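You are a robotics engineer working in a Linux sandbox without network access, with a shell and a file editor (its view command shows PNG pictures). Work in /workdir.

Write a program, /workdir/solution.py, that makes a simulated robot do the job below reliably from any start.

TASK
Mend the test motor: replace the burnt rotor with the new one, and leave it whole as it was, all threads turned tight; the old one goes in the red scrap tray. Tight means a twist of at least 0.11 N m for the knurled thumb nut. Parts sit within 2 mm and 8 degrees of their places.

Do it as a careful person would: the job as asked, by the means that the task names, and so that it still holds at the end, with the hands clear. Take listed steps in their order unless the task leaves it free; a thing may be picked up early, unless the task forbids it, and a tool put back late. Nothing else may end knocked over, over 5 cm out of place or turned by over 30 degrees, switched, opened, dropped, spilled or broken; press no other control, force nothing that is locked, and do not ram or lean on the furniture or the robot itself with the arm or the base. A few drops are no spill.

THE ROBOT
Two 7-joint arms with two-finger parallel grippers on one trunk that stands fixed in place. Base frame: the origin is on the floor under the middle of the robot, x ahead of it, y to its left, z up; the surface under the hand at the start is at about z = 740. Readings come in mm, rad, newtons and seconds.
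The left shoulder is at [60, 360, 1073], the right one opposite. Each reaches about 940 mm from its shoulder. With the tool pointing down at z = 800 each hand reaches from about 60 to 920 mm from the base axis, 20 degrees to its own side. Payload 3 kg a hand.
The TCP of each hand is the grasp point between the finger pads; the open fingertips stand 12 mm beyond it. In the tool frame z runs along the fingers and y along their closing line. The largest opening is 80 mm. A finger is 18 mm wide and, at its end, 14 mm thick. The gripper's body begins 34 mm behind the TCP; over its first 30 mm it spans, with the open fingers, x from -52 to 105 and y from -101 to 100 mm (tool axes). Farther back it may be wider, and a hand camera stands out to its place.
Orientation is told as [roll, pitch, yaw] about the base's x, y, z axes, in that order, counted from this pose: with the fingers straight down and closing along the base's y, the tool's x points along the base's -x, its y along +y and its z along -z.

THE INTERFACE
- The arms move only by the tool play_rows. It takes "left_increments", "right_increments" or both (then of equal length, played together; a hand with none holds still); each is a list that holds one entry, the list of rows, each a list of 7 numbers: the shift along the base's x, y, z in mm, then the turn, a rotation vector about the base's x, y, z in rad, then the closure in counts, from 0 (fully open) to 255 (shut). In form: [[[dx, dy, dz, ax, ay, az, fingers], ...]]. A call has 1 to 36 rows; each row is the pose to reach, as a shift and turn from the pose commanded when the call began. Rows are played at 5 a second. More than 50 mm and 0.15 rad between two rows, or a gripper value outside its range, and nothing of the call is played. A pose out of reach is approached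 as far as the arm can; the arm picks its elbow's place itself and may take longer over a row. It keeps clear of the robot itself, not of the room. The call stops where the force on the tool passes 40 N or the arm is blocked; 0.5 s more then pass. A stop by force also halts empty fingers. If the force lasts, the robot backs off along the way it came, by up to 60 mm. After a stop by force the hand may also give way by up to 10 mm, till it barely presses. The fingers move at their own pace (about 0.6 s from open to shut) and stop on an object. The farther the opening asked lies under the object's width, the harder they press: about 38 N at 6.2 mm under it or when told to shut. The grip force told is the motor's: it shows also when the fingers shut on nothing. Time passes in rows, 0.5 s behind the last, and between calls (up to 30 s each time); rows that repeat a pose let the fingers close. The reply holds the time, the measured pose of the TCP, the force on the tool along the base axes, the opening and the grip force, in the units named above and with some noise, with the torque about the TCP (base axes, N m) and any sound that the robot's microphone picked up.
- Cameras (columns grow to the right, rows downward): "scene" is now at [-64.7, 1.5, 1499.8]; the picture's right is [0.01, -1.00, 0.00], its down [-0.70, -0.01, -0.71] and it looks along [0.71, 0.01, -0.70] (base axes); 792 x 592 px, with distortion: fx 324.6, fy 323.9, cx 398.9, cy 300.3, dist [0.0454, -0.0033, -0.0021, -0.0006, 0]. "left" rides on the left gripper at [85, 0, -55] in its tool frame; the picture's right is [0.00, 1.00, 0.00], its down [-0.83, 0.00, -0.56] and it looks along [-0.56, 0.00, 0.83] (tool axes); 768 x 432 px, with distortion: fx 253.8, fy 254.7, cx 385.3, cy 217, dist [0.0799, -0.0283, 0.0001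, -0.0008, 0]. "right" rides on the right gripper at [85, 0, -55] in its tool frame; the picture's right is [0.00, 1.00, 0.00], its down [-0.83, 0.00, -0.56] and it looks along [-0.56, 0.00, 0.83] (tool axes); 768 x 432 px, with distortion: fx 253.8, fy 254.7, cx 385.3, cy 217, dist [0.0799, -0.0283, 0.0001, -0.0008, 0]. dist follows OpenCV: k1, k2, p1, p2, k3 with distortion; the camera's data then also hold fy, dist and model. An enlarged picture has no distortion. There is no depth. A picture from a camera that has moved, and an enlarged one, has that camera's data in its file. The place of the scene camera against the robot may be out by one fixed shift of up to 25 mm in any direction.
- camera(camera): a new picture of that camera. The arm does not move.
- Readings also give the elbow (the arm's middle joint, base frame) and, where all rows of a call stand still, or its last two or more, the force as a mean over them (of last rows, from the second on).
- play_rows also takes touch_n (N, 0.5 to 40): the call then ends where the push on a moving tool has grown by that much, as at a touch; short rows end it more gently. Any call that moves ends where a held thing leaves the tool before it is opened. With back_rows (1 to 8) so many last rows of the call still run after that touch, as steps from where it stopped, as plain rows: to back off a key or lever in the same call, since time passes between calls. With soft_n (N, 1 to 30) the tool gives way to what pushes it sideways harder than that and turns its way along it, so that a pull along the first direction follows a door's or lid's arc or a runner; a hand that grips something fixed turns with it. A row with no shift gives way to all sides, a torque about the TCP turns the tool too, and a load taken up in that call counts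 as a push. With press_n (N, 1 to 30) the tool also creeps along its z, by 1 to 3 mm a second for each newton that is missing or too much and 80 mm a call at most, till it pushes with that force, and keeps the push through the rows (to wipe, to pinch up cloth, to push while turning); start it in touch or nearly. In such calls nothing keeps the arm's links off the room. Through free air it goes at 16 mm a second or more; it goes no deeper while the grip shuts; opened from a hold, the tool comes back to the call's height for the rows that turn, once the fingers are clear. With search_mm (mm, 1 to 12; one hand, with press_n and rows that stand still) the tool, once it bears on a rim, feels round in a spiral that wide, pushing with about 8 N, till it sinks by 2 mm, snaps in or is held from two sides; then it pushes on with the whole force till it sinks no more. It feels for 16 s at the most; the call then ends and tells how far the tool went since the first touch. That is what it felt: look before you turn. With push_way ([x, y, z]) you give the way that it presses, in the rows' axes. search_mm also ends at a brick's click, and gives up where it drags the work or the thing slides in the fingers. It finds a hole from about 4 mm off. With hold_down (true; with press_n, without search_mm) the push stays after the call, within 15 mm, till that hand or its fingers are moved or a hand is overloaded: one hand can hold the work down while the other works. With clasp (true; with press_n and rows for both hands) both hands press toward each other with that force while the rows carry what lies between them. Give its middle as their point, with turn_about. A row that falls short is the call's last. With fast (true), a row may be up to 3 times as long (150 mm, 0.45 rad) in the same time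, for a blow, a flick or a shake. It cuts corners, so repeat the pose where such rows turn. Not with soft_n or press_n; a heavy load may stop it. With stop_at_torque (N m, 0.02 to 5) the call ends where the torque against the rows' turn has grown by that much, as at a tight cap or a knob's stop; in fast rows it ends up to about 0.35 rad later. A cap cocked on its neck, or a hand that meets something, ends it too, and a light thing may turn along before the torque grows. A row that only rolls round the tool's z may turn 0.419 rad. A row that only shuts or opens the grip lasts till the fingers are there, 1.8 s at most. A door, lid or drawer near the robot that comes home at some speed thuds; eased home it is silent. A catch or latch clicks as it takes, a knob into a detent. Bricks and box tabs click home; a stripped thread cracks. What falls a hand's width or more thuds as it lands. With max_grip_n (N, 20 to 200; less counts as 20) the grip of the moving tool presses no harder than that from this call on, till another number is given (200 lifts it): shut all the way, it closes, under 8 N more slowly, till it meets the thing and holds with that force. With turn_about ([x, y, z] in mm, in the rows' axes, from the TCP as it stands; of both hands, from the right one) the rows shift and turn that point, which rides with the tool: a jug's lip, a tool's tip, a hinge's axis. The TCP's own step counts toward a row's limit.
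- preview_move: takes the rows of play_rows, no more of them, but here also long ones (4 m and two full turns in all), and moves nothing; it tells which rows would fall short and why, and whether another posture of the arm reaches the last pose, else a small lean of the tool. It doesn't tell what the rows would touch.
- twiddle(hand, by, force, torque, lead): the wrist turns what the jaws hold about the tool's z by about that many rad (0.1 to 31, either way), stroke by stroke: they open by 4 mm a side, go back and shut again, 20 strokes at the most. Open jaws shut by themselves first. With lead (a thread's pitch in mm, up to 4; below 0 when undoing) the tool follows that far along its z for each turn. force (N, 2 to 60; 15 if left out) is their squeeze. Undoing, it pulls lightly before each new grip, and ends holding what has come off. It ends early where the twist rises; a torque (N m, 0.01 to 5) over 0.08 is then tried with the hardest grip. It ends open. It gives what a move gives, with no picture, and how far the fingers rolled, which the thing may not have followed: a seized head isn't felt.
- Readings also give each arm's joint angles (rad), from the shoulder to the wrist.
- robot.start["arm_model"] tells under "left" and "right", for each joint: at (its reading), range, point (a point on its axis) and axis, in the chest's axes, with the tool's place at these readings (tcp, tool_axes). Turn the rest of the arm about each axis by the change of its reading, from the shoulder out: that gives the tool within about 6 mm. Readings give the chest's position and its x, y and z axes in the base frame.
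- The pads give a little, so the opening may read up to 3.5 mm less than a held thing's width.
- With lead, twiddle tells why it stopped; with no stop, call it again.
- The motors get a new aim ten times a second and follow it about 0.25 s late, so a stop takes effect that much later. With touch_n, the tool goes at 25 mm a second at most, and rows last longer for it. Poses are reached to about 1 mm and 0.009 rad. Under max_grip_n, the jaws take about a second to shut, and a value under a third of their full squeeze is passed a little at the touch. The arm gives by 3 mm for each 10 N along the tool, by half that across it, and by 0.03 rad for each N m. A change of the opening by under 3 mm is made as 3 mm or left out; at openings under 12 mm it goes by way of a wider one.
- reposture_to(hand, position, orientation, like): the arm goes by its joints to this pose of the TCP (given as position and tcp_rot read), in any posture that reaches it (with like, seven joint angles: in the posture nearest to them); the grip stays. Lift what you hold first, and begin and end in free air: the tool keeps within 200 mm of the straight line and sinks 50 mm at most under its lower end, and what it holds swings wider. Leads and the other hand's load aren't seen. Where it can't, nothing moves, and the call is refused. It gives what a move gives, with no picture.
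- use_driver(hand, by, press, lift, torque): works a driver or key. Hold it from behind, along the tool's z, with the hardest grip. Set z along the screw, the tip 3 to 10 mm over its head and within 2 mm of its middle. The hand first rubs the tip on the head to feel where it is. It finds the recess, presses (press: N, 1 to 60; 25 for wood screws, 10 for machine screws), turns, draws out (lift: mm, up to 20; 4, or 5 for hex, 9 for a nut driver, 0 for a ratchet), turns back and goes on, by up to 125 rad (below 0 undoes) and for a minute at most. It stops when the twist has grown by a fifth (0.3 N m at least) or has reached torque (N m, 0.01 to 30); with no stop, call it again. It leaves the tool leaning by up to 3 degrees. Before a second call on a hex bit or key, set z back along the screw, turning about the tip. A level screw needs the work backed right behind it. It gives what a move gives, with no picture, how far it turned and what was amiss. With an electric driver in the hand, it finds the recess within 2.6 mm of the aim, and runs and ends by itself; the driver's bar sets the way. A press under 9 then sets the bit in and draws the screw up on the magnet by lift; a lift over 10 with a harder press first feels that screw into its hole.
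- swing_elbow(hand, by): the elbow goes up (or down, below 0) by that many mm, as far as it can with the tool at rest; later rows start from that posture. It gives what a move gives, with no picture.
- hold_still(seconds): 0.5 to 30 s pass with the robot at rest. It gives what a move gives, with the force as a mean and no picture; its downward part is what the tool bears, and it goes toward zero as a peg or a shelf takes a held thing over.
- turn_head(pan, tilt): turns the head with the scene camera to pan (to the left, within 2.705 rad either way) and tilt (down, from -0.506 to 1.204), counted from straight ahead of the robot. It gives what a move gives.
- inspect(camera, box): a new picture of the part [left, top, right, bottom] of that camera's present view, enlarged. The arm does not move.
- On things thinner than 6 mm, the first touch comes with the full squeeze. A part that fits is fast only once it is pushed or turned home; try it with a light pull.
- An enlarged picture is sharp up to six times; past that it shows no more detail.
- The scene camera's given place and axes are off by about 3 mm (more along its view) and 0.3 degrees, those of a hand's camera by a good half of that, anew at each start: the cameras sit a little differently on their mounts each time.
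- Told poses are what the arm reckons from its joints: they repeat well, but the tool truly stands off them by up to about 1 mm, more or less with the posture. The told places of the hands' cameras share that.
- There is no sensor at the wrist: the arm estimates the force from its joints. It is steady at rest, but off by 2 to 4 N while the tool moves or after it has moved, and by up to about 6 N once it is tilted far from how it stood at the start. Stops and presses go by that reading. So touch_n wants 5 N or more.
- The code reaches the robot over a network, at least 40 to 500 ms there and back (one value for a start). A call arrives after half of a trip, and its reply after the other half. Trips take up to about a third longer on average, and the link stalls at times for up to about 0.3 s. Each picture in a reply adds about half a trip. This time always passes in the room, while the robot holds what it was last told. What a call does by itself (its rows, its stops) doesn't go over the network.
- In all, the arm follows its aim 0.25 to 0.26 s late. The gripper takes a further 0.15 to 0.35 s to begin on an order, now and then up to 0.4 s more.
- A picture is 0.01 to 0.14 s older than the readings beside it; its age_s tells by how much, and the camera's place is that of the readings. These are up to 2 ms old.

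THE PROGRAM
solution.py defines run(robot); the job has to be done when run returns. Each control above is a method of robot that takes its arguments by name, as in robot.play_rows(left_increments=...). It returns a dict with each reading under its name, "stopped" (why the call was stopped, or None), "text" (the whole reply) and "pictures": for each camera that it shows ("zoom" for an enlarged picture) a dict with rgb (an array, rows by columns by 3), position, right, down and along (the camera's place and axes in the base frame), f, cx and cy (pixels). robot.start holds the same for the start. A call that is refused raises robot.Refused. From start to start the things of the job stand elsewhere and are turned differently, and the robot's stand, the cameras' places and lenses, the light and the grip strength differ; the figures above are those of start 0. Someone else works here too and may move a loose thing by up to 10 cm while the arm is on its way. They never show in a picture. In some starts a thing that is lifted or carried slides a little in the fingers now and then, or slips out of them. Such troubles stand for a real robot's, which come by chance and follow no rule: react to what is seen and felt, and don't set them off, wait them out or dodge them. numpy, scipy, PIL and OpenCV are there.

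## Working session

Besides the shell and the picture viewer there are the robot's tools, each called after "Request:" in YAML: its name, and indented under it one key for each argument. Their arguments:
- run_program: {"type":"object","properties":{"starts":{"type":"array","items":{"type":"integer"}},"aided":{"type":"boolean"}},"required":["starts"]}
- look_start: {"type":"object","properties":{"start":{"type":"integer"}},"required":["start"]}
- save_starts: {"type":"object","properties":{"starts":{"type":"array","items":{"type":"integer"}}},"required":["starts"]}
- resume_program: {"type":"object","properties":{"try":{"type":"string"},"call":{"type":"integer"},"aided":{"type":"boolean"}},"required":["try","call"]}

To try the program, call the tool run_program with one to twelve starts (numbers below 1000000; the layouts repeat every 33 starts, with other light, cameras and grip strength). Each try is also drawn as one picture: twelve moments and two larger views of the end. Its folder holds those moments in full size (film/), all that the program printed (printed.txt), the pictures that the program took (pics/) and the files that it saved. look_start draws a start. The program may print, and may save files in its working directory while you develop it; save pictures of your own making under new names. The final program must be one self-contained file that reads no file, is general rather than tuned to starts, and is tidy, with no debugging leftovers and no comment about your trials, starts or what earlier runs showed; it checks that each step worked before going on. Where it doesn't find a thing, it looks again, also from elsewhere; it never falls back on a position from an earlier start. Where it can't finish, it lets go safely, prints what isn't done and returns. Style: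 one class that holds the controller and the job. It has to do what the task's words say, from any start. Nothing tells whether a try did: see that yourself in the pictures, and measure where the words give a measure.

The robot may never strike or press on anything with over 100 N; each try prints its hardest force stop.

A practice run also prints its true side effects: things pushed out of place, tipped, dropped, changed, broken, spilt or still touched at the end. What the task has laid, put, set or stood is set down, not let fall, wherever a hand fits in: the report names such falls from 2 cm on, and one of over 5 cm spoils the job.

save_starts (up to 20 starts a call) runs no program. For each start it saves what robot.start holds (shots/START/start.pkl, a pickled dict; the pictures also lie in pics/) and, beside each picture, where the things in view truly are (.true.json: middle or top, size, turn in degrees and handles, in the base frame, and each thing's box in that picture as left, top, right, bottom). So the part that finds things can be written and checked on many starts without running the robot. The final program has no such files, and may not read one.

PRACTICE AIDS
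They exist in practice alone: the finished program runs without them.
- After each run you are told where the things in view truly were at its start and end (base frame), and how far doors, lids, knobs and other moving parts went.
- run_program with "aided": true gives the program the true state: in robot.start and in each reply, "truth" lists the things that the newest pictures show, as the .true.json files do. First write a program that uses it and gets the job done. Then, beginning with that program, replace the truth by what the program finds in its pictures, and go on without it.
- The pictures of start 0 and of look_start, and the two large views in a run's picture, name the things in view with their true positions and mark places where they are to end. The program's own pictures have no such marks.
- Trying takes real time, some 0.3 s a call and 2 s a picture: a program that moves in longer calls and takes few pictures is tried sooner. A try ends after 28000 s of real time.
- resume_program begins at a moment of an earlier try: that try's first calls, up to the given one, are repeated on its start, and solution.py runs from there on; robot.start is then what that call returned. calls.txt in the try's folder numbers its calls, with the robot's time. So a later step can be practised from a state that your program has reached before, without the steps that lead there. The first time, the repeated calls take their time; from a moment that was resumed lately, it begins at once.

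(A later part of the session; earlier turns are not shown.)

```bash
cd /workdir/dev; cat src/b_sight.py
```

```text
# ---- Pictures

def optics(picture):
    """The camera's data of a picture, with pixel centres at whole numbers."""
    return SimpleNamespace(place=np.array(picture["position"], float),
                           axes=np.array([picture["right"], picture["down"], picture["along"]], float),
                           focal=np.array([picture["f"], picture.get("fy", picture["f"])]),
                           middle=np.array([picture["cx"], picture["cy"]]) - 0.5,
                           dist=picture.get("dist", (0, 0)), size=np.array(picture["rgb"].shape[1::-1]))


def mounted(view, pose):
    """The same view with its camera at a pose."""
    return SimpleNamespace(**{**vars(view), "place": pose[0], "axes": pose[1].T})


def project(view, points):
    """The pixels of points, and their depths."""
    seen = (points - view.place) @ view.axes.T
    depth = seen[..., 2]
    flat = seen[..., :2] / np.maximum(depth, 1.0)[..., None]
    square = np.minimum((flat ** 2).sum(-1, keepdims=True), 2.5)
    return flat * (1 + view.dist[0] * square + view.dist[1] * square ** 2) * view.focal + view.middle, depth


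def rays(view, pixels):
    """The ways from the camera through pixels, per unit of depth."""
    bent = (pixels - view.middle) / view.focal
    flat = bent
    for _ in range(4):
        square = np.minimum((flat ** 2).sum(-1, keepdims=True), 2.5)
        flat = bent / (1 + view.dist[0] * square + view.dist[1] * square ** 2)
    return flat @ view.axes[:2] + view.axes[2]


def cast(origin, ways, scene):
    """For each ray the depth, the colour and the number of the first (shape, p, R) of the scene that it meets."""
    depth, colour, which = np.full(len(ways), np.inf), np.full(len(ways), ANY), np.full(len(ways), -1)
    for number, (shape, p, R) in enumerate(scene):
        near = np.flatnonzero(np.linalg.norm(np.cross(unit(ways), p - origin), axis=1) < shape.radius)
        normals = shape.normals @ R.T
        slope = ways[near] @ normals.T + 1e-12
        reach = (shape.offsets - normals @ (origin - p)) / slope
        enter = np.maximum.reduceat(np.where(slope < 0, reach, -np.inf), shape.first, 1)
        leave = np.minimum.reduceat(np.where(slope > 0, reach, np.inf), shape.first, 1)
        enter[(enter > leave) | (enter < 0)] = np.inf
        nearer = enter.min(1) < depth[near]
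        near, enter = near[nearer], enter[nearer]
        depth[near], colour[near], which[near] = enter.min(1), shape.colours[enter.argmin(1)], number
    return depth, colour, which


def outline(view, shape, p, R, spacing):
    """Points about so far apart on the shape's edges that face the camera, and the edges' ways."""
    facing = (shape.normals @ (R.T @ (view.place - p)) > shape.offsets)[shape.sides]
    a, b = (shape.ends[(facing[:, 0] != facing[:, 1]) | facing[:, 0] & shape.sharp] @ R.T + p).swapaxes(0, 1)
    ends = np.cumsum(np.linalg.norm(b - a, axis=1))
    along = np.arange(spacing / 2, ends[-1], spacing)
    edge = np.searchsorted(ends, along)
    way = unit(b - a)[edge]
    return b[edge] - way * (ends[edge] - along)[:, None], way


def ramp(value, none, full):
    return np.clip((value - none) / (full - none), 0, 1)


def tones(rgb):
    """Warmth, greenness and brightness; a colour cast shifts each by a constant."""
    red, green, blue = np.log(rgb + 6.0).transpose(2, 0, 1)
    return np.dstack([red - blue, green - (red + blue) / 2, (red + green + blue) / 3])


def mat_tones(view):
    """The tones of the bench mat, from a view in which it fills most of the bench ahead."""
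    ways = rays(view, np.stack(np.meshgrid(*(np.arange(0, n, 4) for n in view.size)), -1))
    on_top = view.place + ways * (TABLE - view.place[2]) / ways[..., 2:]
    return np.median(tones(view.rgb)[::4, ::4][(np.abs(on_top[..., :2] - (850, 0)) < (200, 500)).all(-1)], 0)


def colour_shares(rgb, mat):
    """How well each pixel goes with each colour, from 0 to 1, given the tones of the bench mat."""
    warmth, green, bright = (tones(rgb) - mat).transpose(2, 0, 1)
    thing, strong = ramp(warmth, 0.18, 0.36), ramp(warmth, 0.7, 1.0)
    hue = green / np.maximum(warmth - 0.5, 0.3)
    red, grey = ramp(hue, -0.2, -0.4), thing * (1 - strong)
    glare = ramp(rgb[..., 0], 235, 250) * ramp(rgb[..., 1] - rgb[..., 2], 8, 20)
    return np.dstack([1 - thing, strong * red, strong * (1 - red) * ramp(hue, 0.24, 0.17),
                      np.maximum(ramp(warmth, 0.5, 0.75) * ramp(hue, 0.12, 0.2), glare), grey * ramp(bright, -0.5, -0.1),
                      grey * ramp(bright, 0.3, -0.1), grey, thing, np.ones_like(grey)]).astype(np.float32)


def inside(view, pixels, depth, margin=0):
    return (depth > 20) & (pixels >= margin).all(-1) & (pixels <= view.size - 1 - margin).all(-1)


def nearest(view, pixels):
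    """The row and the column of each point in the picture."""
    column, row = np.moveaxis(np.clip(pixels + 0.5, 0, view.size - 1).astype(int), -1, 0)
    return row, column


def backdrop(view, scene, stride=3):
    """The depth at each pixel if only the scene were there, and how well the picture goes with that."""
    grid = np.stack(np.meshgrid(*(np.arange(n)[1::stride] for n in view.size)), -1)
    depth, colour, which = cast(view.place, rays(view, grid.reshape(-1, 2)), scene + view.own)
    depth[(which < 0) | (which >= len(scene))] = 0
    rows, columns = (np.minimum(np.arange(n) // stride, m - 1) for n, m in zip(view.size[::-1], grid.shape))
    depth, colour = (a.reshape(grid.shape[:2])[rows][:, columns] for a in (depth, colour))
    return depth, np.take_along_axis(view.shares, colour[..., None], 2)[..., 0]


def skin(shape, R, rng, count):
    """Points on what shows of a shape's lowest 120 mm from above and in front, and their colours."""
    points, colours = [], []
    corners = shape.ends.reshape(-1, 3) @ R.T
    for eye in (level(np.arange(6) * np.pi / 3) * 0.8 + UP) * 2000:
        ways = unit(rng.uniform(corners.min(0), corners.max(0), (3 * count, 3)) - eye)
        depth, colour, which = cast(eye, ways, [(shape, np.zeros(3), R)])
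        points.append(eye + ways[which == 0] * depth[which == 0, None])
        colours.append(colour[which == 0])
    points, colours = np.concatenate(points), np.concatenate(colours)
    order = rng.permutation(np.flatnonzero((points[:, 2] < 120) & (points[:, 0] > -100)))[:count]
    return points[order], colours[order]


def search(views, scene, shape, key, rests, allowed, free):
    """Likely poses of a shape, best first. Trials start from the rests (a height and axes, turned about the
    vertical) at pixels of the key colour that the scene doesn't account for; free ones may then rise and tip."""
    rng = np.random.default_rng(0)
    behind = [backdrop(view, scene) for view in views]
    spread = np.array([1, 1, free, free, free, 1]) * np.repeat([shape.radius / 2, 1], 3)

    def evidence(p, R, points, colours):
        world = p[:, None] + points @ R.swapaxes(1, 2)
        weight, total = np.where(colours == key, 2.0, 1.0), 0.0
        for view, (far, explained) in zip(views, behind):
            pixels, depth = project(view, world)
            at = nearest(view, pixels)
            gain = 1.7 * view.shares[(*at, colours)] - 0.7 - explained[at]
            total = total + (gain * (inside(view, pixels, depth) & (depth < far[at] + 5))) @ weight
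        return np.where(allowed(p, R), total / weight.sum() / len(views), -9.0)

    found = []
    for height, rest in rests:
        points, colours = skin(shape, rest, rng, 500 if shape.radius > 200 else 150)
        p, R = np.zeros((0, 3)), np.zeros((0, 3, 3))
        for view, (far, explained) in zip(views, behind):
            seeds = np.argwhere((view.shares[..., key] - explained > 0.5) & (far > 0))[:, ::-1]
            if len(seeds) and key in colours:
                count = 6000 // len(views)
                ways, yaws = rays(view, rng.choice(seeds, count)), turn(rng.uniform(-np.pi, np.pi, (count, 1)) * UP)
                spots = (yaws @ rng.choice(points[colours == key], count)[..., None])[..., 0]
                places = view.place + ways * ((height + spots[:, 2] - view.place[2]) / ways[:, 2])[:, None] - spots
                keep = allowed(places, yaws)
                p, R = np.concatenate([p, places[keep]]), np.concatenate([R, yaws[keep]])
        marks = evidence(p, R, points, colours)
        for _ in range(3):
            if not len(p) or marks.max() < -0.5:
                break
            at, axes = p[marks.argmax()], R[marks.argmax()]
            marks[(np.linalg.norm(p - at, axis=1) < shape.radius) & (R[:, :, 0] @ axes[:, 0] > 0.7)] = -9
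            for size in 0.25 * 0.8 ** np.arange(12):
                steps = np.vstack([np.zeros(6), size * spread * rng.normal(size=(80, 6))])
                near_p, near_R = at + steps[:, :3], turn(steps[:, 3:]) @ axes
                gains = evidence(near_p, near_R, points, colours)
                at, axes = near_p[gains.argmax()], near_R[gains.argmax()]
            found.append((gains.max(), (at, axes @ rest)))
    return [pose for mark, pose in sorted(found, key=lambda entry: -entry[0])[:5] if mark > 0]


def edges(view, scene, shape, p, R, reach):
    """Looks for the shape's edges within reach of their places. For each point it returns how a change of pose
    moves it, how far off the edge is, how clear that edge is, and whether two colours should meet there."""
    scale = max(np.linalg.norm(p - view.place), 50) / view.focal[0]
    points, ways = outline(view, shape, p, R, max(3 * scale, shape.radius / 80))
    pixels, depth = project(view, points)
    scene = scene + view.own + [(shape, p, R)]
    keep = np.flatnonzero(inside(view, pixels, depth, 4))
    keep = keep[cast(view.place, (points[keep] - view.place) / depth[keep, None], scene)[0] > depth[keep] - 0.3]
    if not len(keep):
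        return np.zeros((0, 6)), *np.zeros((3, 0))
    points, ways, pixels = points[keep], ways[keep], pixels[keep]
    across = unit((project(view, points + 0.1 * ways)[0] - pixels + 1e-9) @ [[0, 1], [-1, 0]])
    slope = np.stack([((project(view, points + 0.1 * axis)[0] - pixels) * across).sum(1) * 10 for axis in EYE], 1)
    pitch = 1 / np.linalg.norm(slope, axis=1)
    colours = [cast(view.place, rays(view, pixels + side * across), scene)[1] for side in (-1.5, 1.5)]
    steps = np.arange(-int(reach / scale) - 5, int(reach / scale) + 6)
    lines = pixels[:, None] + steps[:, None] * across[:, None]
    rgb = cv2.remap(view.rgb, lines.astype(np.float32), None, cv2.INTER_LINEAR, borderMode=cv2.BORDER_REPLICATE)
    first, second = (view.shares[(*nearest(view, lines), colour[:, None])] for colour in colours)
    contrast = np.linalg.norm(rgb[:, 2:] - rgb[:, :-2], axis=-1)[:, 1:-1] / np.sqrt(rgb.sum(-1) + 30)[:, 2:-2]
    index = np.arange(len(points))
    agrees = first[:, :-4] * second[:, 4:]
    best = (np.sqrt(contrast) * (agrees + 0.15) * np.exp(-(steps[2:-2] / steps[-1]) ** 2))[:, 1:-1].argmax(1) + 1
    for _ in range(2):
        best = np.clip(best + contrast[index[:, None], best[:, None] + [-1, 0, 1]].argmax(1) - 1, 1, len(steps) - 6)
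    before, peak, after = contrast[index[:, None], best[:, None] + [-1, 0, 1]].T
    off = steps[best + 2] + np.clip((after - before) / np.maximum(4 * peak - 2 * before - 2 * after, 1e-6), -1, 1)
    clear = ramp(peak, 0.15, 0.8) * (peak >= np.maximum(before, after)) * (0.8 * agrees[index, best] + 0.2)
    return (np.c_[slope, np.cross(points - p, slope)] * pitch[:, None], off * pitch, clear,
            (colours[0] != colours[1]).astype(float))


def fit(views, scene, shape, pose, spread, reach=4.0, axes=EYE):
    """Fits a shape to the edges in the views; spread is the doubt in the pose's shift and turn, by these axes.
    Returns the pose and the share of its outline that was found."""
    p, R = pose
    axes = np.kron(np.eye(2), axes)
    trust = axes / np.square(spread) @ axes.T
    pixel = min(np.linalg.norm(p - view.place) / view.focal[0] for view in views)
    for reach in reach * np.array([1, 0.6, 0.3, 0.15]):
        effect, off, clear, border = map(np.concatenate, zip(*(edges(view, scene, shape, p, R, reach) for view in views)))
        weight = clear * (0.4 + 0.6 * border) * 30 / max(len(off), 150) / max(pixel, 0.2) ** 2
        step, strayed = np.zeros(6), np.r_[p - pose[0], rotvec(R @ pose[1].T)]
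        for width in max(reach, 2 * pixel) * np.array([1, 0.7, 0.5, 0.4]):
            rows = effect.T * weight / (1 + ((off - effect @ step) / width) ** 2) ** 2
            step = np.linalg.solve(rows @ effect + trust, rows @ off - trust @ strayed)
        p, R = p + step[:3], turn(step[3:]) @ R
    found = clear * (np.abs(off - effect @ step) < 0.5 + 1.5 * pixel)
    share = 0.5 + 0.5 * border
    return (p, R), found @ share / max(share.sum(), 15)


def pad_shape(opening):
    """The sides of the pads and their backing that face the hand's camera."""
    return solid([piece for side in (-1, 1) for colour, inner, outer in ((DARK, 0, 9.4), (PALE, 9.4, 14.2))
                  for low, high in [sorted((side * (opening / 2 + inner), side * (opening / 2 + outer)))]
                  for piece in block(colour, (8.9, low, -6), (9, high, 8.9))])


def finger_shape(opening):
    return solid(paired(block(DARK, (-9, opening / 2, -6), (9, opening / 2 + 14.5, 10))
                        + block(PALE, (-11, opening / 2, -60), (11, 75, -6))))
```

```bash
cd /workdir/dev; cat src/c_motion.py
```

```text
class MotorRepair:
    def __init__(self, robot):
        self.robot = robot
        self.state = robot.start
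        self.arms = {hand: self.arm_model(hand) for hand in HANDS}
        self.cameras = {hand: self.camera_model(hand) for hand in HANDS}
        self.aim = {hand: self.pose(hand) for hand in HANDS}
        self.free_moves = {hand: 1 for hand in HANDS}
        self.opening = {hand: 50.0 for hand in HANDS}
        self.held = {hand: None for hand in HANDS}
        self.working = HANDS[0]
        self.things = {"table": (UP * TABLE, EYE)}
        self.missing = {name: (AHEAD, EYE) for name in ("leaflet", "tray", "whole", "holder", "new rotor")}
        self.turned = {nut: TURNS for nut in NUTS}
        self.laid = set()
        self.failed = []

    # ---- The arms' model

    def arm_model(self, hand):
        told = self.robot.start["arm_model"][hand]
        chest, axes = np.array(self.state["chest position"]), np.array(self.state["chest axes"])
        arm = {"at": np.array(told["at"]), "range": np.array(told["range"]),
               "point": told["point"] @ axes + chest, "axis": unit(told["axis"] @ axes),
               "tcp": told["tcp"] @ axes + chest, "tool": (told["tool_axes"] @ axes).T}
        arm["middle"] = arm["range"][6].mean()
        R, t = self.chain(arm, np.zeros(7))
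        balls = R[5] @ arm["point"][5] + t[5] + LINKS[:, 1:4] * [1, -SIDE[hand], 1]
        arm["balls"] = np.einsum("kji,kj->ki", R[LINKS[:, 0]], balls - t[LINKS[:, 0]])
        return arm

    @staticmethod
    def chain(arm, q):
        """How each link has turned and shifted from the model's posture at the joint angles q."""
        steps = turn((arm["axis"] * (q - arm["at"])[..., None]).reshape(-1, 3)).reshape(*q.shape, 3, 3)
        R, t = [EYE], [np.zeros(3)]
        for i in range(7):
            R.append(R[-1] @ steps[..., i, :, :])
            t.append(t[-1] + (R[-2] - R[-1]) @ arm["point"][i])
        return np.stack(R[1:], -3), np.stack(t[1:], -2)

    def balls(self, hand, q):
        R, t = self.chain(self.arms[hand], q)
        link = LINKS[:, 0]
        return np.einsum("...kij,kj->...ki", R[..., link, :, :], self.arms[hand]["balls"]) + t[..., link, :]

    def miss(self, hand, q, p, R):
        """The way from the tool to the pose (in m and rad) and what each joint does to the tool."""
        arm = self.arms[hand]
        turns, shifts = self.chain(arm, q)
        last = turns[..., 6, :, :]
        tcp = last @ arm["tcp"] + shifts[..., 6, :]
        axes = np.einsum("...kij,kj->...ki", turns, arm["axis"])
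        points = np.einsum("...kij,kj->...ki", turns, arm["point"]) + shifts
        error = np.concatenate([(p - tcp) / 1000, rotvec(R @ (last @ arm["tool"]).swapaxes(-1, -2))], -1)
        return error, np.concatenate([np.cross(axes, tcp[..., None, :] - points) / 1000, axes], -1)

    @staticmethod
    def joint_step(error, effect):
        step = (effect @ np.linalg.solve(effect.swapaxes(-1, -2) @ effect + 1e-5 * np.eye(6), error[..., None]))[..., 0]
        return step * 0.3 / np.maximum(np.abs(step).max(-1, keepdims=True), 0.3)

    def joint_room(self, hand, q):
        """How far the posture is from a joint's end, a stretched elbow and a straight wrist."""
        low, high = self.arms[hand]["range"].T
        return np.minimum(np.minimum(q - low, high - q).min(-1), np.minimum(q[..., 3] - 0.55, q[..., 5] - 0.25))

    def postures(self, hand, p, R):
        """Joint angles with the elbow up for many poses, and their joint room (below 0: out of reach)."""
        arm = self.arms[hand]
        q = np.tile([0, 0.6, 0, 1.5, 0, 1.0, 0], (len(p), 1))
        out = p - arm["point"][0]
        q[:, 0] = np.arctan2(out[:, 1], out[:, 0]) * arm["axis"][0, 2]
        error, effect = self.miss(hand, q, p, R)
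        q[:, 6] = (error[:, 3:] * effect[:, 6, 3:]).sum(1)
        for _ in range(25):
            error, effect = self.miss(hand, q, p, R)
            effect[:, 2] = 0
            q += self.joint_step(error, effect)
            q[:, 3] = np.maximum(q[:, 3], 0.55)
        q[:, 6] = arm["middle"] + wrap(q[:, 6] - arm["middle"])
        room = np.minimum(self.joint_room(hand, q), 2.6 - np.abs(q[:, 4]))
        return q, np.where(np.abs(error).max(1) < 5e-4, room, -1.0)

    def crossing(self, hand, start, end):
        """Poses on a straight line at which the tool stands as it would if the joints moved evenly."""
        arm, q, last = self.arms[hand], self.joints(hand), self.postures(hand, *stacked([end]))[0][0]
        count = int(np.abs(last - q).max() / 0.7) + 2
        axes = self.chain(arm, np.linspace(q, last, count))[0][:, 6] @ arm["tool"]
        return [start, *list(zip(np.linspace(start[0], end[0], count), axes))[1:-1], end]

    def trace(self, hand, q, poses):
        """The joint angles that the robot will take along the poses, or None where it can't follow."""
        path = []
        for p, R in poses:
            for _ in range(3):
                error, effect = self.miss(hand, q, p, R)
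                q = q + self.joint_step(error, effect)
            if np.abs(error).max() > 2e-3 or self.joint_room(hand, q) < -0.02:
                return None
            path.append(q)

    # ---- Clearance

    def scene(self, *skip):
        return [(SHAPES[name], *pose) for name, pose in self.things.items() if name not in skip]

    def obstacles(self, *skip):
        return np.concatenate([placed(shape.boxes, p, R) for shape, p, R in self.scene(*skip)])

    def arm_boxes(self, hand):
        balls = list(zip(self.balls(hand, self.joints(hand)), LINKS[:, 4]))[2::2]
        return np.concatenate([placed(hand_boxes(80), *self.pose(hand)),
                               boxes(*[(middle - radius, middle + radius) for middle, radius in balls])])

    def arm_gap(self, hand, q, around):
        """The arm's least gap in each posture; it counts a third, as the arm's shape is less sure."""
        return (point_gap(self.balls(hand, q), around).min(-1) - LINKS[:, 4]).min(-1) / 3

    @staticmethod
    def tool_gap(shape, p, R, around, bonus=0.0):
        """The least gap of boxes that ride with the tool at each pose; one to what lies wholly beneath gets the bonus."""
        near = around[point_gap(p, around).min(0) < 200]
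        if not len(near):
            return np.full(len(p), 99.0)
        shape = placed(shape, p, R)
        beneath = heights(near)[1] < heights(shape)[0][..., None] - 1
        return (box_gap(shape, near) + bonus * beneath).min((1, 2))

    def rate(self, hand, poses, opening, *skip, least=0.0):
        """A mark for each of the tool's poses, about the clearance in mm, and the wrist's angle there."""
        p, R = poses
        marks, wrists, around = np.full(len(p), -99.0), np.zeros(len(p)), self.obstacles(*skip)
        for i in range(0, len(p), 200):
            gaps = self.tool_gap(hand_boxes(opening), p[i:i + 200], R[i:i + 200], around, 10.0)
            ok = np.flatnonzero(gaps > least)
            if len(ok):
                q, room = self.postures(hand, p[i + ok], R[i + ok])
                reach = np.minimum(self.arm_gap(hand, q, around), 50 * room)
                marks[i + ok], wrists[i + ok] = np.where(reach > 1, np.minimum(gaps[ok], reach), -99), q[:, 6]
        return marks, wrists

    def rate_with_ways(self, hand, poses, opening, *skip, least=0.0):
        """Like rate, but for the ways to each pose as well, along the tool and from above."""
        marks, wrists = self.rate(hand, poses, opening, *skip, least=least)
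        ok = np.flatnonzero(marks > least)
        tools = poses[0][ok], poses[1][ok]
        ways = [np.concatenate(parts) for parts in zip(backed(tools, 25), backed(tools, 50), raised(tools, 40))]
        marks[ok] = np.minimum(marks[ok], self.rate(hand, ways, opening, *skip, least=least)[0].reshape(3, -1).min(0))
        return marks, wrists

    # ---- Moving

    def call(self, control, **arguments):
        self.state = getattr(self.robot, control)(**arguments)
        return self.state["stopped"]

    def pose(self, hand):
        return (np.array(self.state[hand + "_position"], float),
                Rotation.from_euler("xyz", self.state[hand + "_tcp_rot"]).as_matrix() @ DOWN)

    def joints(self, hand):
        return np.array(self.state[hand + "_joint angles"], float)

    def width(self, hand):
        return self.state[hand + "_gripper_width"]

    def row(self, hand, shift=(0, 0, 0), spin=(0, 0, 0)):
        return [*map(float, shift), *map(float, spin), float(np.clip((80 - self.opening[hand]) * 255 / 80, 0, 255))]

    def reset_aim(self, hand):
        self.aim[hand], self.free_moves[hand] = self.pose(hand), 1

    def rows(self, hand, rows, **options):
        """Plays rows and keeps track of the pose commanded, which the measured one scatters round."""
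        p, R = self.aim[hand]
        p, R = p + rows[-1][:3], turn(rows[-1][3:6]) @ R
        stopped = self.call("play_rows", **{hand + "_increments": [rows]}, **options)
        at, axes = self.pose(hand)
        if stopped or "press_n" in options or np.linalg.norm(at - p) > 2:
            self.reset_aim(hand)
        else:
            share = max(1 / self.free_moves[hand], 0.2)
            self.aim[hand] = p + share * (at - p), turn(share * rotvec(axes @ R.T)) @ R
            self.free_moves[hand] += 1
        load = self.held[hand]
        if load and (self.width(hand) < load.width / 2 or "left the tool" in (stopped or "")):
            self.held[hand] = None
            self.lose(load.name, compose((at, axes), inverse(load.pose)), "has slipped from the fingers")
        return stopped

    def play(self, hand, poses, **options):
        """Goes through the poses. A stop is a fault, unless a touch was reckoned with."""
        for i in range(0, len(poses), 21):
            at, axes = self.aim[hand]
            stopped = self.rows(hand, [self.row(hand, p - at, rotvec(R @ axes.T)) for p, R in poses[i:i + 21]], **options)
            if stopped and "touch_n" in options:
                return
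            if stopped:
                self.missing.update({name: self.things[name] for name in BIG_THINGS if name in self.things})
                raise RuntimeError("the %s arm was stopped: %s" % (hand, stopped))

    def move(self, hand, pose, step=40.0, **options):
        self.play(hand, line(self.aim[hand], pose, step), **options)

    def feel(self, hand, pose, step=3.0):
        """Goes slowly to a pose, but no farther than a touch; returns the distance left."""
        self.move(hand, pose, step, touch_n=10)
        return apart(self.pose(hand), pose)[0]

    def jaws(self, hand, opening):
        self.opening[hand] = opening
        self.rows(hand, [self.row(hand)])

    def route(self, hand, goal):
        """The lowest way to the pose that is clear of everything, or None."""
        start, q, load = self.aim[hand], self.joints(hand), self.held[hand]
        shape, step = hand_boxes(max(self.opening[hand], self.width(hand))), 25.0 if load else 40.0
        if load:
            shape = np.concatenate([shape, placed(SHAPES[load.name].boxes, *inverse(load.pose))])
        around = np.concatenate([self.obstacles(), self.arm_boxes(HANDS[hand == "left"])])
        best, best_gap = None, 0.0
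        lowest = max(start[0][2], goal[0][2])
        above = [TABLE + height for height in (70, 110, 145, 190, 240, 330, 400) if TABLE + height > lowest + 10]
        for height in [None, lowest] + above:
            up, over = ((np.append(p[:2], height or p[2]), R) for p, R in (start, goal))
            corners = [start, *self.crossing(hand, up, over), goal]
            poses = [pose for a, b in zip(corners, corners[1:]) for pose in line(a, b, step)]
            path = self.trace(hand, q, poses)
            if path is None:
                continue
            gaps = np.minimum(self.arm_gap(hand, np.vstack([q, path]), around),
                              self.tool_gap(shape, *stacked([start] + poses), around))
            clear = gaps[1:].min() >= min(gaps[0] - 0.5, max(gaps[-1] - 0.5, -4), 0)
            gap = clear * (gaps.min() - min(gaps[0], gaps[-1], 15.0) + 15.0)
            if gap >= 14:
                return poses
            if gap > best_gap:
                best, best_gap = poses, gap
        return best

    def back_off(self, hand):
        """Goes to the rest pose or, if there is no clear way to it, up."""
        self.play(hand, self.route(hand, REST_POSE[hand]) or line(self.aim[hand], raised(self.aim[hand], 40)))

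    def rise(self, hand):
        self.move(hand, raised(self.aim[hand], max(REST_POSE[hand][0][2] - self.aim[hand][0][2], 0)))

    def untangle(self, hand):
        """Takes an arm up and then, by its joints, to the rest pose with the elbow up."""
        p, R = REST_POSE[hand]
        self.attempt(self.rise, hand)
        if self.aim[hand][0][2] > p[2] - 60:
            like = self.postures(hand, p[None], R[None])[0][0]
            self.call("reposture_to", hand=hand, position=p.tolist(), orientation=[0, 0, 0], like=like.tolist())
            self.reset_aim(hand)

    def travel(self, hand, *goals):
        """Goes through free air to the first of the poses that it finds a way to, and returns its number."""
        for way_out in (self.back_off, self.untangle, None):
            if abs(self.joints(hand)[2]) > 0.35:
                self.call("swing_elbow", hand=hand, by=300)
            for number, goal in enumerate(goals[:6]):
                poses = self.route(hand, goal)
                if poses:
                    self.play(hand, poses)
                    return number
            if way_out:
                way_out(hand)
        raise RuntimeError("the %s arm finds no clear way" % hand)

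    def take_turn(self, hand):
        """Gets the other arm out of the way."""
        other, self.working = HANDS[hand == "left"], hand
        if apart(self.aim[other], REST_POSE[other])[0] > 20:
            self.travel(other, REST_POSE[other])
```

```bash
cd /workdir/dev; cat src/d_look.py
```

```text
    # ---- Looking

    def camera_model(self, hand):
        lens = optics(self.state["pictures"][hand])
        mount = compose(inverse(self.pose(hand)), (lens.place, lens.axes.T))
        return SimpleNamespace(lens=lens, told=mount, mount=mount, mat=None)

    def picture(self, hand, point=None, size=0.0):
        """A view from the hand's camera: all that it sees, or a field of that size round a point."""
        camera, load = self.cameras[hand], self.held[hand]
        if point is None:
            picture = self.robot.camera(camera=hand)["pictures"][hand]
        else:
            lens = mounted(camera.lens, compose(self.pose(hand), camera.mount))
            pixel, depth = project(lens, point)
            half = np.clip(lens.focal[1] * size / 2 / max(depth, 50), 36, lens.size[1] / 2)
            pixel = np.clip(pixel, half, lens.size - half)
            box = [*map(float, pixel - half), *map(float, pixel + half)]
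            picture = self.robot.inspect(camera=hand, box=box)["pictures"]["zoom"]
        view = optics(picture)
        view.tool = compose((view.place, view.axes.T), inverse(camera.told))
        view = mounted(view, compose(view.tool, camera.mount))
        view.own = [(finger_shape(self.width(hand)), *view.tool)]
        if load:
            view.own.append((SHAPES[load.name], *compose(view.tool, inverse(load.pose))))
        view.rgb = cv2.GaussianBlur(picture["rgb"].astype(np.float32), (0, 0), 0.8)
        if camera.mat is None:
            camera.mat = mat_tones(view)
        view.shares = colour_shares(view.rgb, camera.mat)
        return view

    def calibrate(self, hand):
        """Finds the true mount of a hand's camera from where it sees the pads."""
        view, shape = self.picture(hand, self.aim[hand][0], 60), pad_shape(self.width(hand))
        view.own, (p, R) = [], view.tool
        shifts = np.mgrid[-4:5:2, -4:5:2, -3:4:3].reshape(3, -1).T @ view.axes
        tool, quality = max((fit([view], [], shape, (p + shift, R), [3] * 3 + [0.003] * 3, 2.5) for shift in shifts),
                            key=lambda result: result[1])
        if quality > 0.25:
            self.cameras[hand].mount = compose(inverse(tool), (view.place, view.axes.T))

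    def survey(self):
        """A view of the bench from each hand."""
        for hand in sorted(HANDS, key=lambda hand: SIDE[hand] * self.aim[hand][0][1]):
            self.travel(hand, SURVEY_POSE[hand])
        views = []
        for hand, camera in self.cameras.items():
            view = self.picture(hand)
            if camera.mount is camera.told:
                self.calibrate(hand)
            views.append(mounted(view, compose(view.tool, camera.mount)))
        return views

    def lookout(self, point, height, views=()):
        """Takes a hand to where it sees the point from so high, and from a side that the views don't show."""
        poses = [backed((point, slanted(azimuth, tilt)), height / np.cos(tilt))
                 for tilt in (0, -0.35, 0.35, -0.7) for azimuth in np.arange(12) * np.pi / 6]
        eyes = compose(stacked(poses), self.cameras[self.working].mount)[0]
        fresh = np.min([np.full(len(eyes), 150)] + [np.linalg.norm(eyes - view.place, axis=1) for view in views], 0)
        worth = fresh / 30 + 8 * (cast(point + UP * 5, eyes - point, self.scene())[0] > 1) + 8 * unit(eyes - point)[:, 2]
        choices = []
        for hand in HANDS:
            marks, wrists = self.rate(hand, stacked(poses), 50)
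            gains = np.minimum(marks, 12) + worth + 2 * (hand == self.working) - np.abs(wrists - self.joints(hand)[6]) / 3
            choices += [(gains[number], hand, number) for number in np.flatnonzero(marks > 4)]
        if not choices:
            return None
        hand = max(choices)[1]
        self.take_turn(hand)
        self.travel(hand, *[poses[number] for _, which, number in sorted(choices, reverse=True) if which == hand])
        return hand

    def settled(self, name, pose):
        """The pose nearest to the given one in which a part lies flat on what is under it."""
        p, R = squared(name, pose)
        rest = max((rest for rest, _ in RESTS[kind(name)]), key=lambda rest: rest[2] @ R[2])
        R = turn(swing(R @ rest[2], UP)) @ R
        depth = cast(p + UP * 6, -UP[None], self.scene(name))[0][0]
        return raised((p, R), 6 - min(depth, p[2] + 6 - TABLE) + foot(SHAPES[name], R))

    def spot(self, name, views, near=AHEAD, within=600):
        """Poses near a place at which a thing may lie, each with how well it fits the views; the best first."""
        shape, scene, around = SHAPES[name], self.scene(name), self.obstacles(name)

        def allowed(p, R):
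            if name == "leaflet":
                return (np.abs(p[:, 0] - 600) < 150) & (np.abs(p[:, 1]) < 400) & (R[:, 0, 0] > 0.8)
            on_motor = name in SEATS and np.linalg.norm((p - self.things["motor"][0])[:, :2], axis=1) < 70
            return ((np.abs(p[:, :2] - (780, 0)) < (300, 540)).all(1) & ((p[:, 2] < TABLE + 55) | on_motor)
                    & (np.linalg.norm((p - near)[:, :2], axis=1) < within))

        def sunk(pose):
            pieces = placed(shape.boxes, *pose)
            return (point_gap(pieces[:, 0], around).min(1) < pieces[:, 1].min(1) - 5).any()

        def in_sight(pose):
            middles = placed(shape.boxes, *pose)[:, 0]
            return max((cast(view.place, middles - view.place, scene)[0] > 1).mean() for view in views)

        if name not in SEATS:
            found = []
            for pose in search(views, scene, shape, KEYS[name], [(TABLE, EYE)], allowed, 0):
                for reach in np.clip(shape.radius / np.array([5, 8, 12]), 4, 50):
                    pose, quality = fit(views, scene, shape, pose, (reach, reach, 0.5, 0.003, 0.003, 0.2), reach)
                found.append((pose, quality * in_sight(pose)))
            return sorted(found, key=lambda result: -result[1])
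        rests = [(TABLE + top + foot(shape, R), R) for R, _ in RESTS[kind(name)] for top in (0, 12, 70, 102)]
        poses = search(views, scene, shape, KEYS[name], rests, allowed, 0.5)
        if kind(name) != "bridge":
            poses += [(p, R @ DOWN) for p, R in poses]
        found = []
        for pose in poses:
            loose, quality = fit(views, scene, shape, pose, (10, 10, 5, 0.15, 0.15, 0.2), 6)
            flat, flat_quality = fit(views, scene, shape, self.settled(name, loose), (10, 10, 0.5, 0.02, 0.02, 0.2), 4)
            propped = box_gap(placed(shape.boxes, *loose), self.obstacles(name, "table")).min() < 3
            pose, quality = (loose, quality - 0.05) if propped and quality - 0.05 > flat_quality else (flat, flat_quality)
            found.append((pose, quality / (1 + sunk(pose))))
        if allowed(self.seat(name)[0][None], None)[0]:
            found.append(fit(views, scene, shape, raised(self.seat(name), 3), (2, 2, 5, 0.1, 0.1, 0.05), 6))
        return sorted(found, key=lambda result: -result[1])

    def find(self, name, views):
        """Looks for a missing thing in the views, then in new ones from ever farther round its last place.
        What seems to be a part is looked at from close by before it is believed."""
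        last, radius, checked = self.missing[name][0], SHAPES[name].radius, []
        for shift in [(0, 0)] * 4 + [(0, 220), (0, -220), (130, 0), (-90, 130), (-90, -130), (0, 400), (0, -400)]:
            found = self.spot(name, views[-3:]) if len(views) > 1 else []
            if found and name in SEATS:
                place = max(found, key=lambda result: result[1] - np.linalg.norm(result[0][0] - last) / 2000
                            - sum(0.3 for old in checked if np.linalg.norm(result[0][0] - old) < radius))[0][0]
                checked.append(place)
                hand = self.lookout(place, 100, views[-2:])
                close = [self.picture(hand, place, 2 * radius + 50)] if hand else []
                found = self.spot(name, close + views[-2:], place, radius + 20)
            if found and found[0][1] > 0.4:
                return found[0][0]
            point = np.clip(last + (*shift, 0), (620, -420, TABLE), (900, 420, TABLE))
            hand = self.lookout(point, 200 if name in SEATS else 340, views)
            if hand:
                views.append(self.picture(hand))
        raise RuntimeError("the %s is nowhere to be seen" % name)

    def find_missing(self):
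        views = [] if set(self.missing) <= set(SEATS) else self.survey()
        for name in list(self.missing):
            p, R = self.find(name, views)
            before = self.missing.pop(name)[1]
            if name in ("bridge", "whole") and np.trace(before.T @ R @ FLIP) > np.trace(before.T @ R):
                R = R @ FLIP
            if name == "whole":
                self.things["motor"] = p, turn(swing(R[:, 2], UP)) @ R
                self.working = "left" if p[1] > 0 else "right"
                self.things.update({part: self.seat(part) for part in SEATS if part != "new rotor"})
            else:
                self.things[name] = squared(name, (p, R)) if name in SEATS else (p, R)

    def lose(self, name, pose, why="is not where it was"):
        self.things.pop(name, None)
        self.missing[name] = pose
        raise RuntimeError("the %s %s" % (name, why))

    def seat(self, name):
        return compose(self.things["motor"], (np.array(SEATS[name], float), EYE))

    def height(self, name):
        """How high a part stands over its seat; infinite unless it is on the motor and in line with the seat."""
        if name not in self.things:
            return np.inf
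        p, R = compose(inverse(self.seat(name)), self.things[name])
        return p[2] if np.hypot(*p[:2]) < (9 if name in NUTS else 5) and R[2, 2] > 0.98 else np.inf

    def see_motor(self, view, *skip):
        """Fits the motor anew, as each hand sees it a little elsewhere, and moves the parts on it along.
        Its ends have edges that are easily mistaken for each other, so trials start to both sides as well."""
        p, R = old = self.things["motor"]
        parts = {name: compose(inverse(old), self.things[name]) for name in SEATS if self.height(name) < np.inf}
        seated = [name for name in parts if name not in skip and self.height(name) < 3]
        shape = solid(PIECES["motor"] + [piece for name in seated for piece in moved(PIECES[name], SEATS[name])])
        scene, p = self.scene("motor", *seated), np.append(p[:2], TABLE)
        trials = [fit([view], scene, shape, (p + R[:, 1] * shift, R), (2, 2, 1, 0.001, 0.001, 0.01))
                  for shift in (0, 3, -3)]
        (p, R), quality = max(trials, key=lambda trial: trial[1] + 0.04 * (trial is trials[0]))
        if quality > 0.25:
            pose = p, turn(swing(R[:, 2], UP)) @ R
            self.things.update({name: compose(pose, at) for name, at in parts.items()}, motor=pose)

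    def look(self, hand, name):
        """Sees where a part stands now, and returns how far that is from where it was thought to be."""
        before, shape = self.things[name], SHAPES[name]
        if self.height(name) < np.inf:
            view = self.picture(hand, raised(self.things["motor"], 90)[0], 115)
            self.see_motor(view, name)
            spread = (0.3, 0.3, 3, 0.01, 0.01, 0.01)
        else:
            view = self.picture(hand, before[0], 2 * shape.radius + 30)
            spread = (5, 5, 1, 0.04, 0.04, 0.2)
        pose, quality = fit([view], self.scene(name), shape, self.things[name], spread, 6)
        if quality < 0.35:
            self.lose(name, before)
        self.things[name] = squared(name, pose)
        return np.linalg.norm(pose[0] - before[0]) + apart(pose, before)[1] * shape.radius

    def see_load(self, hand, view, *others):
        """Sees how the held part sits in the fingers: about as thought, or as in one of the other poses of the tool
        in its frame. Returns whether it could be made out."""
        load, shape = self.held[hand], view.own.pop()[0]
        pose, quality = max((fit([view], self.scene(), shape, compose(view.tool, inverse(guess)),
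                                 (1, 0.3, 2, 0.01, 0.08, 0.01), 6, view.tool[1]) for guess in (load.pose, *others)),
                            key=lambda trial: trial[1])
        if quality > 0.3:
            load.pose = compose(inverse(pose), view.tool)
        view.own.append((shape, *compose(view.tool, inverse(load.pose))))
        return quality > 0.3

    def look_at_load(self, hand, *others):
        load = self.held[hand]
        middle = compose(self.aim[hand], inverse(load.pose))[0]
        return self.see_load(hand, self.picture(hand, middle, 2 * SHAPES[load.name].radius + 30), *others)
```

```bash
cd /workdir/dev; sed -n 1,300p src/e_handle.py
```

```text
    # ---- Planning

    def setback(self, tool):
        """By how much a pose of the tool is marked down because such poses have failed."""
        return sum(5 for p, R in self.failed if np.linalg.norm(p - tool[0]) + 40 * np.abs(R - tool[1]).max() < 12)

    def holds(self, hand, name, poses, in_part, opening, wrist, least=0.0):
        """The ways for the tool to stand at a pose in a part's frame with the part at one of the poses, best first;
        the wrist comes from the given angle. Where the top under the part is in the way, the tool stays higher."""
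        same, taking = SAME[kind(name)], poses[0] is self.things.get(name)
        numbers = np.repeat(np.arange(len(poses)), len(same))
        p, R = stacked(poses)
        floors = p[:, 2] + (R[:, 2] @ SHAPES[name].ends.reshape(-1, 3).T).min(1)
        parts = p[numbers], (R[:, None] @ same).reshape(-1, 3, 3)
        p, R = compose(parts, in_part)
        rise = headroom_lacking(opening, p, R, floors[numbers])
        way = UP - R[:, :, 1] * R[:, 2:, 1] * taking
        shifts = way * (rise / np.maximum(way[:, 2], 0.1))[:, None]
        fit_for = np.flatnonzero((R[:, 2, 2] < -0.54) & (rise < (RISES[kind(name)] if taking else 12)))
        found = []
        for batch in (fit_for[i:i + 100] for i in range(0, len(fit_for), 100)):
            marks, wrists = self.rate_with_ways(hand, ((p + shifts)[batch], R[batch]), opening, name, least=least)
            for i, mark, angle in zip(batch, np.minimum(marks, 12), wrists):
                tool = p[i] + shifts[i], R[i]
                setback = self.setback(tool)
                mark -= setback * taking
                if mark > least:
                    cost = (rise[i] ** 2 / 20 + 3 * max(2 - mark, 0) + 3 * numbers[i] / len(poses) + setback * (not taking)
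                            + abs(angle - wrist) * (0.3 if taking else 0.8))
                    found.append(SimpleNamespace(tool=tool, shift=shifts[i], part=(parts[0][i], parts[1][i]),
                                                 number=numbers[i], mark=mark, cost=cost, wrist=angle))
            if any(hold.mark > 9 for hold in found):
                break
        return sorted(found, key=lambda hold: hold.cost - hold.mark)

    def picks(self, hand, name, grip, least=-3.0):
        """The holds for taking a part up. An upright nut is taken with the wrist ready to screw it on."""
        pose, wrist = self.things[name], self.joints(hand)[6]
        if grip is GRIPS["nut"][0]:
            wrist = self.wound_wrist(hand, 1)
        around = self.obstacles(name, "table")

        def can_shut(tool):
            part = placed(SHAPES[name].boxes, *compose(tool, inverse(grip.shut)))
            return (box_gap(placed(hand_boxes(grip.width), *tool), around).min() > min(least, 0) - 1
                    and (not grip.skewed or box_gap(part, around).min() > least - 4))

        return [hold for hold in self.holds(hand, name, [pose], grip.pose, grip.opening, wrist, least) if can_shut(hold.tool)]

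    def plan(self, name, goals, grips):
        """The hand and the grip that serve best to take a part to one of the goals, and the mark of that pick."""
        best = SimpleNamespace(hand=None, grip=None, mark=-np.inf, worth=-np.inf)
        for grip in sorted(grips, key=lambda grip: grip.cost):
            for hand in sorted(HANDS, key=lambda hand: hand != self.working):
                cost = grip.cost + 2 * (hand != self.working)
                if 9 - cost < best.worth:
                    continue
                for pick in self.picks(hand, name, grip, max(best.worth + cost, -3))[:1]:
                    for put in self.holds(hand, name, goals, grip.shut, grip.width + 12, pick.wrist)[:1]:
                        worth = min(pick.mark, put.mark) - cost - pick.cost - put.cost / 2
                        if worth > best.worth:
                            best = SimpleNamespace(hand=hand, grip=grip, mark=pick.mark, worth=worth)
        return best

    def spots(self, name, hands, rest, in_part, start, choose):
        """Poses of a part on free places of the mat, near its start and the motor, where one of the hands has room
        for it, or (choosing the least mark) each of them."""
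        shape, around = SHAPES[name], self.obstacles("table", name)
        grid = np.array([(x, y, TABLE) for x in range(600, 930, 30) for y in range(-480, 481, 30)])
        grid = grid[(point_gap(grid, around).min(1) > 39) & (np.linalg.norm(grid - start, axis=1) > 40)]
        cost = (np.linalg.norm(grid - start, axis=1) + np.linalg.norm(grid - self.things["motor"][0], axis=1) / 2
                + 1000 * (point_gap(grid, around).min(1) < shape.radius + 30))
        if name != "new rotor" and "new rotor" in self.things:
            cost += 2 * np.maximum(180 - np.linalg.norm(grid - self.things["new rotor"][0], axis=1), 0)
        grid, found = grid[cost.argsort()] + UP * foot(shape, rest), []
        yaws = turn(np.outer(np.arange(12) * np.pi / 6, UP)) @ rest
        for i in range(0, len(grid), 8):
            poses = [(p, R) for p in grid[i:i + 8] for R in yaws]
            tools = compose(stacked(poses), in_part)
            tools = raised(tools, headroom_lacking(50, *tools)[:, None])
            marks = choose([self.rate_with_ways(hand, tools, 50, name, least=3)[0] for hand in hands], 0)
            marks = np.minimum(marks, box_gap(placed(shape.boxes, *stacked(poses)), around).min((1, 2)) - 10)
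            found += [(mark, pose) for mark, pose in zip(marks, poses) if mark > 3]
            if sum(mark > 9 for mark, _ in found) >= 24:
                break
        enough = min(max((mark for mark, _ in found), default=0) - 2, 9)
        return [pose for mark, pose in found if mark > enough][:36]

    def stages(self, name, teams, start):
        """Sets of poses in which to lay a part down, the handiest first: for each way in which it can lie those from
        which the teams of hands can take it on towards upright, and then any with room for a hand from above."""
        rests = [(rest, onward.pose) for rest, onward in RESTS[kind(name)]]
        for rest, in_part in rests + [(rest, (np.zeros(3), rest.T @ DOWN)) for rest, _ in rests]:
            for hands, choose in teams:
                spots = self.spots(name, hands, rest, in_part, start, choose)
                if spots:
                    yield spots

    def able(self, name, goals, grips):
        """The hands that can bring a part to one of the goals."""
        return [hand for hand in HANDS if any(self.holds(hand, name, goals, g.shut, g.opening, 0) for g in grips)]

    def next_move(self, name, goals, grips):
        """The plan for taking a part to a goal, or else one for laying it handier, with the poses for that.
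        It is laid for a hand that reaches the goal if that can be done, or else where it can be handed over."""
        moves = [(self.plan(name, goals, grips), None)]
        if moves[0][0].mark <= 2:
            able = self.able(name, goals, grips)
            teams = [(able or HANDS, np.max)] + [(HANDS, np.min)] * (len(able) == 1)
            teams += [([hand], np.max) for hand in HANDS if [hand] != able]
            grips = GRIPS[kind(name)]
            for spots in self.stages(name, teams, self.things[name][0]):
                moves.append((self.plan(name, leaned(name, spots), grips), spots))
                if moves[-1][0].mark > 2:
                    break
                if len(moves) == 2:
                    grips = [grip for grip in grips if any(self.picks(hand, name, grip) for hand in HANDS)]
        return max(moves, key=lambda move: min(np.ceil(move[0].mark / 2), 2))

    def fingertips(self, hand, name):
        """Openings and poses of the tool with which a fingertip has room where a part lies."""
        low, high = heights(placed(SHAPES[name].boxes, *self.things[name]))
        for opening, aside in ((0, 0), (80, 47), (80, -47)):
            for floor in {low.min(), max(low.min(), TABLE + 8)}:
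                tips = SWEEPING @ (0, aside, 12)
                p = np.append(self.things[name][0][:2], TABLE) - tips
                p = p + UP * headroom_lacking(opening, p, SWEEPING, floor)[:, None]
                ok = np.flatnonzero((p + tips)[:, 2] < high.max() + 2)
                marks = self.rate(hand, (p[ok], SWEEPING[ok]), opening, name, least=1)[0]
                yield from ((opening, p[ok[i]], SWEEPING[ok[i]]) for i in np.argsort(-marks)[:60] if marks[i] > 1)

    def sweeps(self, hand, name, goals):
        """The ways for a fingertip to sweep a part nearer to one of the goals."""
        (middle, axes), shape, around = self.things[name], SHAPES[name].boxes, self.obstacles(name, "table")
        for opening, p, R in self.fingertips(hand, name):
            for way in unit(np.vstack([R.T[:2], -R.T[:2]]) * (1, 1, 0)):
                tools = [(p + way * step, R) for step in range(-70, 71, 7)]
                gaps = self.tool_gap(hand_boxes(opening), *stacked(tools), placed(shape, middle, axes))
                if gaps[0] < 1.5 or gaps.min() > -2.5:
                    continue
                tools = tools[np.argmax(gaps < 1.5) - 1:]
                parts = stacked([(middle + UP + way * max(7 * i - 5, 0), axes) for i in range(len(tools))])
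                left = np.linalg.norm(goals - parts[0][:, None], axis=-1).min(1)
                if left.min() > left[0] - 8:
                    continue
                free = box_gap(placed(shape, *parts), around).min((1, 2)) > -1.5
                marks = np.minimum.accumulate(self.rate(hand, stacked(tools), opening, name, least=1)[0] * free)
                worth = (left[0] - left + 3 * np.minimum(marks, 6)) * (marks > 1) * (left < left[0] - 8)
                if worth.max() > 0 and self.rate_with_ways(hand, stacked(tools[:1]), opening, least=1)[0][0] > 1:
                    yield SimpleNamespace(hand=hand, opening=opening, start=tools[0], end=tools[worth.argmax()],
                                          worth=worth.max() - self.setback(tools[0]) * 4)

    # ---- Picking up and setting down

    def approach(self, hand, holds, way, distance):
        """Goes to a pose that is backed or raised from the first hold that it finds a way to, and returns that hold."""
        load = self.held[hand]
        try:
            return holds[self.travel(hand, *[way(hold.tool, distance) for hold in holds])]
        except RuntimeError:
            if self.held[hand] is load:
                self.failed += [hold.tool for hold in holds[:6]]
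            raise

    def pick(self, hand, name, grip):
        """Picks a part up; returns False if it turned out to lie otherwise than planned for."""
        self.take_turn(hand)
        self.opening[hand] = grip.opening
        self.approach(hand, self.picks(hand, name, grip), backed, 50)
        if self.look(hand, name) > 6:
            return False
        hold = self.nearest_hold(hand, self.picks(hand, name, grip))
        if not hold:
            return False
        self.move(hand, backed(hold.tool, 30))
        if self.feel(hand, hold.tool, 5.0) > 3 or not self.shut(hand, grip):
            self.failed.append(hold.tool)
            self.release(hand, grip.opening)
            self.lose(name, self.things[name], "could not be gripped")
        lift = LIFTS[kind(name)][0] if self.height(name) < 25 else 30
        offset = hold.tool[1].T @ (self.aim[hand][0] - hold.tool[0] + hold.shift) * [1, 0, 1]
        self.take_on(hand, name, grip, offset)
        self.move(hand, raised(self.aim[hand], lift), 10.0)
        if grip.skewed:
            self.look_at_load(hand, compose(grip.pose, (offset, EYE)))
        return True

    def nearest_hold(self, hand, holds):
        """The best of those holds for which the tool hardly has to turn."""
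        turns = [np.linalg.norm(rotvec(hold.tool[1] @ self.aim[hand][1].T)) for hold in holds]
        near = [(hold.cost - hold.mark + 10 * angle, hold) for angle, hold in zip(turns, holds) if angle < 0.3]
        return min(near, key=lambda entry: entry[0])[1] if near else None

    def shut(self, hand, grip):
        self.jaws(hand, 0)
        return abs(self.width(hand) - grip.width) < min(grip.width / 2, 4.5)

    def take_on(self, hand, name, grip, offset=np.zeros(3)):
        self.things.pop(name, None)
        self.laid.discard(name)
        self.held[hand] = SimpleNamespace(name=name, pose=compose(grip.shut, (offset, EYE)), width=grip.width)

    def release(self, hand, opening):
        """Opens the fingers and draws them back; from under a part that reaches over them, at first without rising."""
        load, self.held[hand] = self.held[hand], None
        self.jaws(hand, opening)
        p, R = self.aim[hand]
        if load and box_gap(placed(hand_boxes(opening), p + UP * 8, R),
                            placed(SHAPES[load.name].boxes, *self.things[load.name])).min() < 0:
            self.move(hand, (p - R[:, 2] * (30, 30, 0), R), 6.0)
        self.move(hand, backed(self.aim[hand], 50), 15.0)

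    def sweep_out(self, name):
        """Sweeps a part that lies in a tight place towards a free one; returns False if there is no way to."""
        (p, R), rest = self.things[name], RESTS[kind(name)][0][0]
        if p[2] > TABLE + 40 or self.in_tray(name):
            return False
        goals = np.array([spot[0] for hand in HANDS
                          for spot in self.spots(name, [hand], rest, (np.zeros(3), rest.T @ DOWN), p, np.max)])
        sweeps = [sweep for hand in HANDS for sweep in self.sweeps(hand, name, goals)]
        if not sweeps:
            return False
        sweep = max(sweeps, key=lambda sweep: sweep.worth)
        hand, start = sweep.hand, sweep.start
        self.failed.append(start)
        self.take_turn(hand)
        self.opening[hand] = sweep.opening
        self.travel(hand, backed(start, 50))
        self.move(hand, backed(start, 30))
        if self.feel(hand, start, 5.0) < 3:
            self.feel(hand, sweep.end)
            p = p + self.aim[hand][0] - start[0]
            self.move(hand, start, 15.0)
        self.move(hand, backed(start, 50), 15.0)
        del self.things[name]
        self.missing[name] = p, R
        self.tidy_up()
        return True

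    def take(self, name, goals, grips):
        """Picks a part up with one of the grips that suits a goal, and returns the hand."""
        for _ in range(8):
            plan, spots = self.next_move(name, goals, grips)
            if plan.mark < 0.5 and self.sweep_out(name):
                continue
            if not plan.hand:
                self.lose(name, self.things[name], "lies where no hand can take it")
            if self.pick(plan.hand, name, plan.grip):
                if not spots:
                    return plan.hand
                self.set_down(plan.hand, spots)
        raise RuntimeError("the %s can't be taken in hand" % name)

    def puts(self, hand, goals):
        load = self.held[hand]
        return self.holds(hand, load.name, goals, load.pose, load.width + 12, self.joints(hand)[6]) if goals else []

    def bring(self, hand, goals, height):
        """Carries the held part to so high over the best of the goals, and returns the hold for that."""
        self.take_turn(hand)
        return self.approach(hand, self.puts(hand, goals), raised, height)

    def set_down(self, hand, rests):
        """Sets the held part down by feel, so that it comes to lie in one of the poses, and looks at it."""
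        load = self.held[hand]
        hold = self.bring(hand, leaned(load.name, rests), 30)
        self.look_at_load(hand)
        tool = raised(compose(hold.part, load.pose), hold.shift[2])
        self.move(hand, raised(tool, 12), 15.0)
        self.feel(hand, raised(tool, -1))
        self.things[load.name] = squared(load.name, rests[hold.number % len(rests)])
        self.laid.add(load.name)
        self.release(hand, load.width + 12)
        self.look(hand, load.name)

    def put_aside(self, hand):
        """Sets the held part down on a free place, as upright as the grip allows."""
        load = self.held[hand]
        for spots in self.stages(load.name, [([hand], np.max)], self.aim[hand][0]):
            if self.puts(hand, leaned(load.name, spots)):
                return self.set_down(hand, spots)
        raise RuntimeError("there is no place to set the %s down" % load.name)

    # ---- Fitting parts

    def take_to_fit(self, name):
        return self.take(name, [self.seat(name)], [grip for grip in GRIPS[kind(name)] if grip.cost < 1])

    def line_up(self, hand, tool):
        """Looks at the held part and the motor on the way down; returns the tool's pose with the part seated."""
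        load = self.held[hand]
        for lift in LIFTS[kind(load.name)]:
            self.move(hand, raised(tool, lift), 12.0)
            middle = compose(self.aim[hand], inverse(load.pose))[0]
            top = np.append(self.seat(load.name)[0][:2], TABLE + 85)
            view = self.picture(hand, (middle + top) / 2, abs(middle - top)[2] + 2 * SHAPES[load.name].radius + 20)
            if not self.see_load(hand, view):
                raise RuntimeError("the %s has shifted in the fingers" % load.name)
            self.see_motor(view)
```

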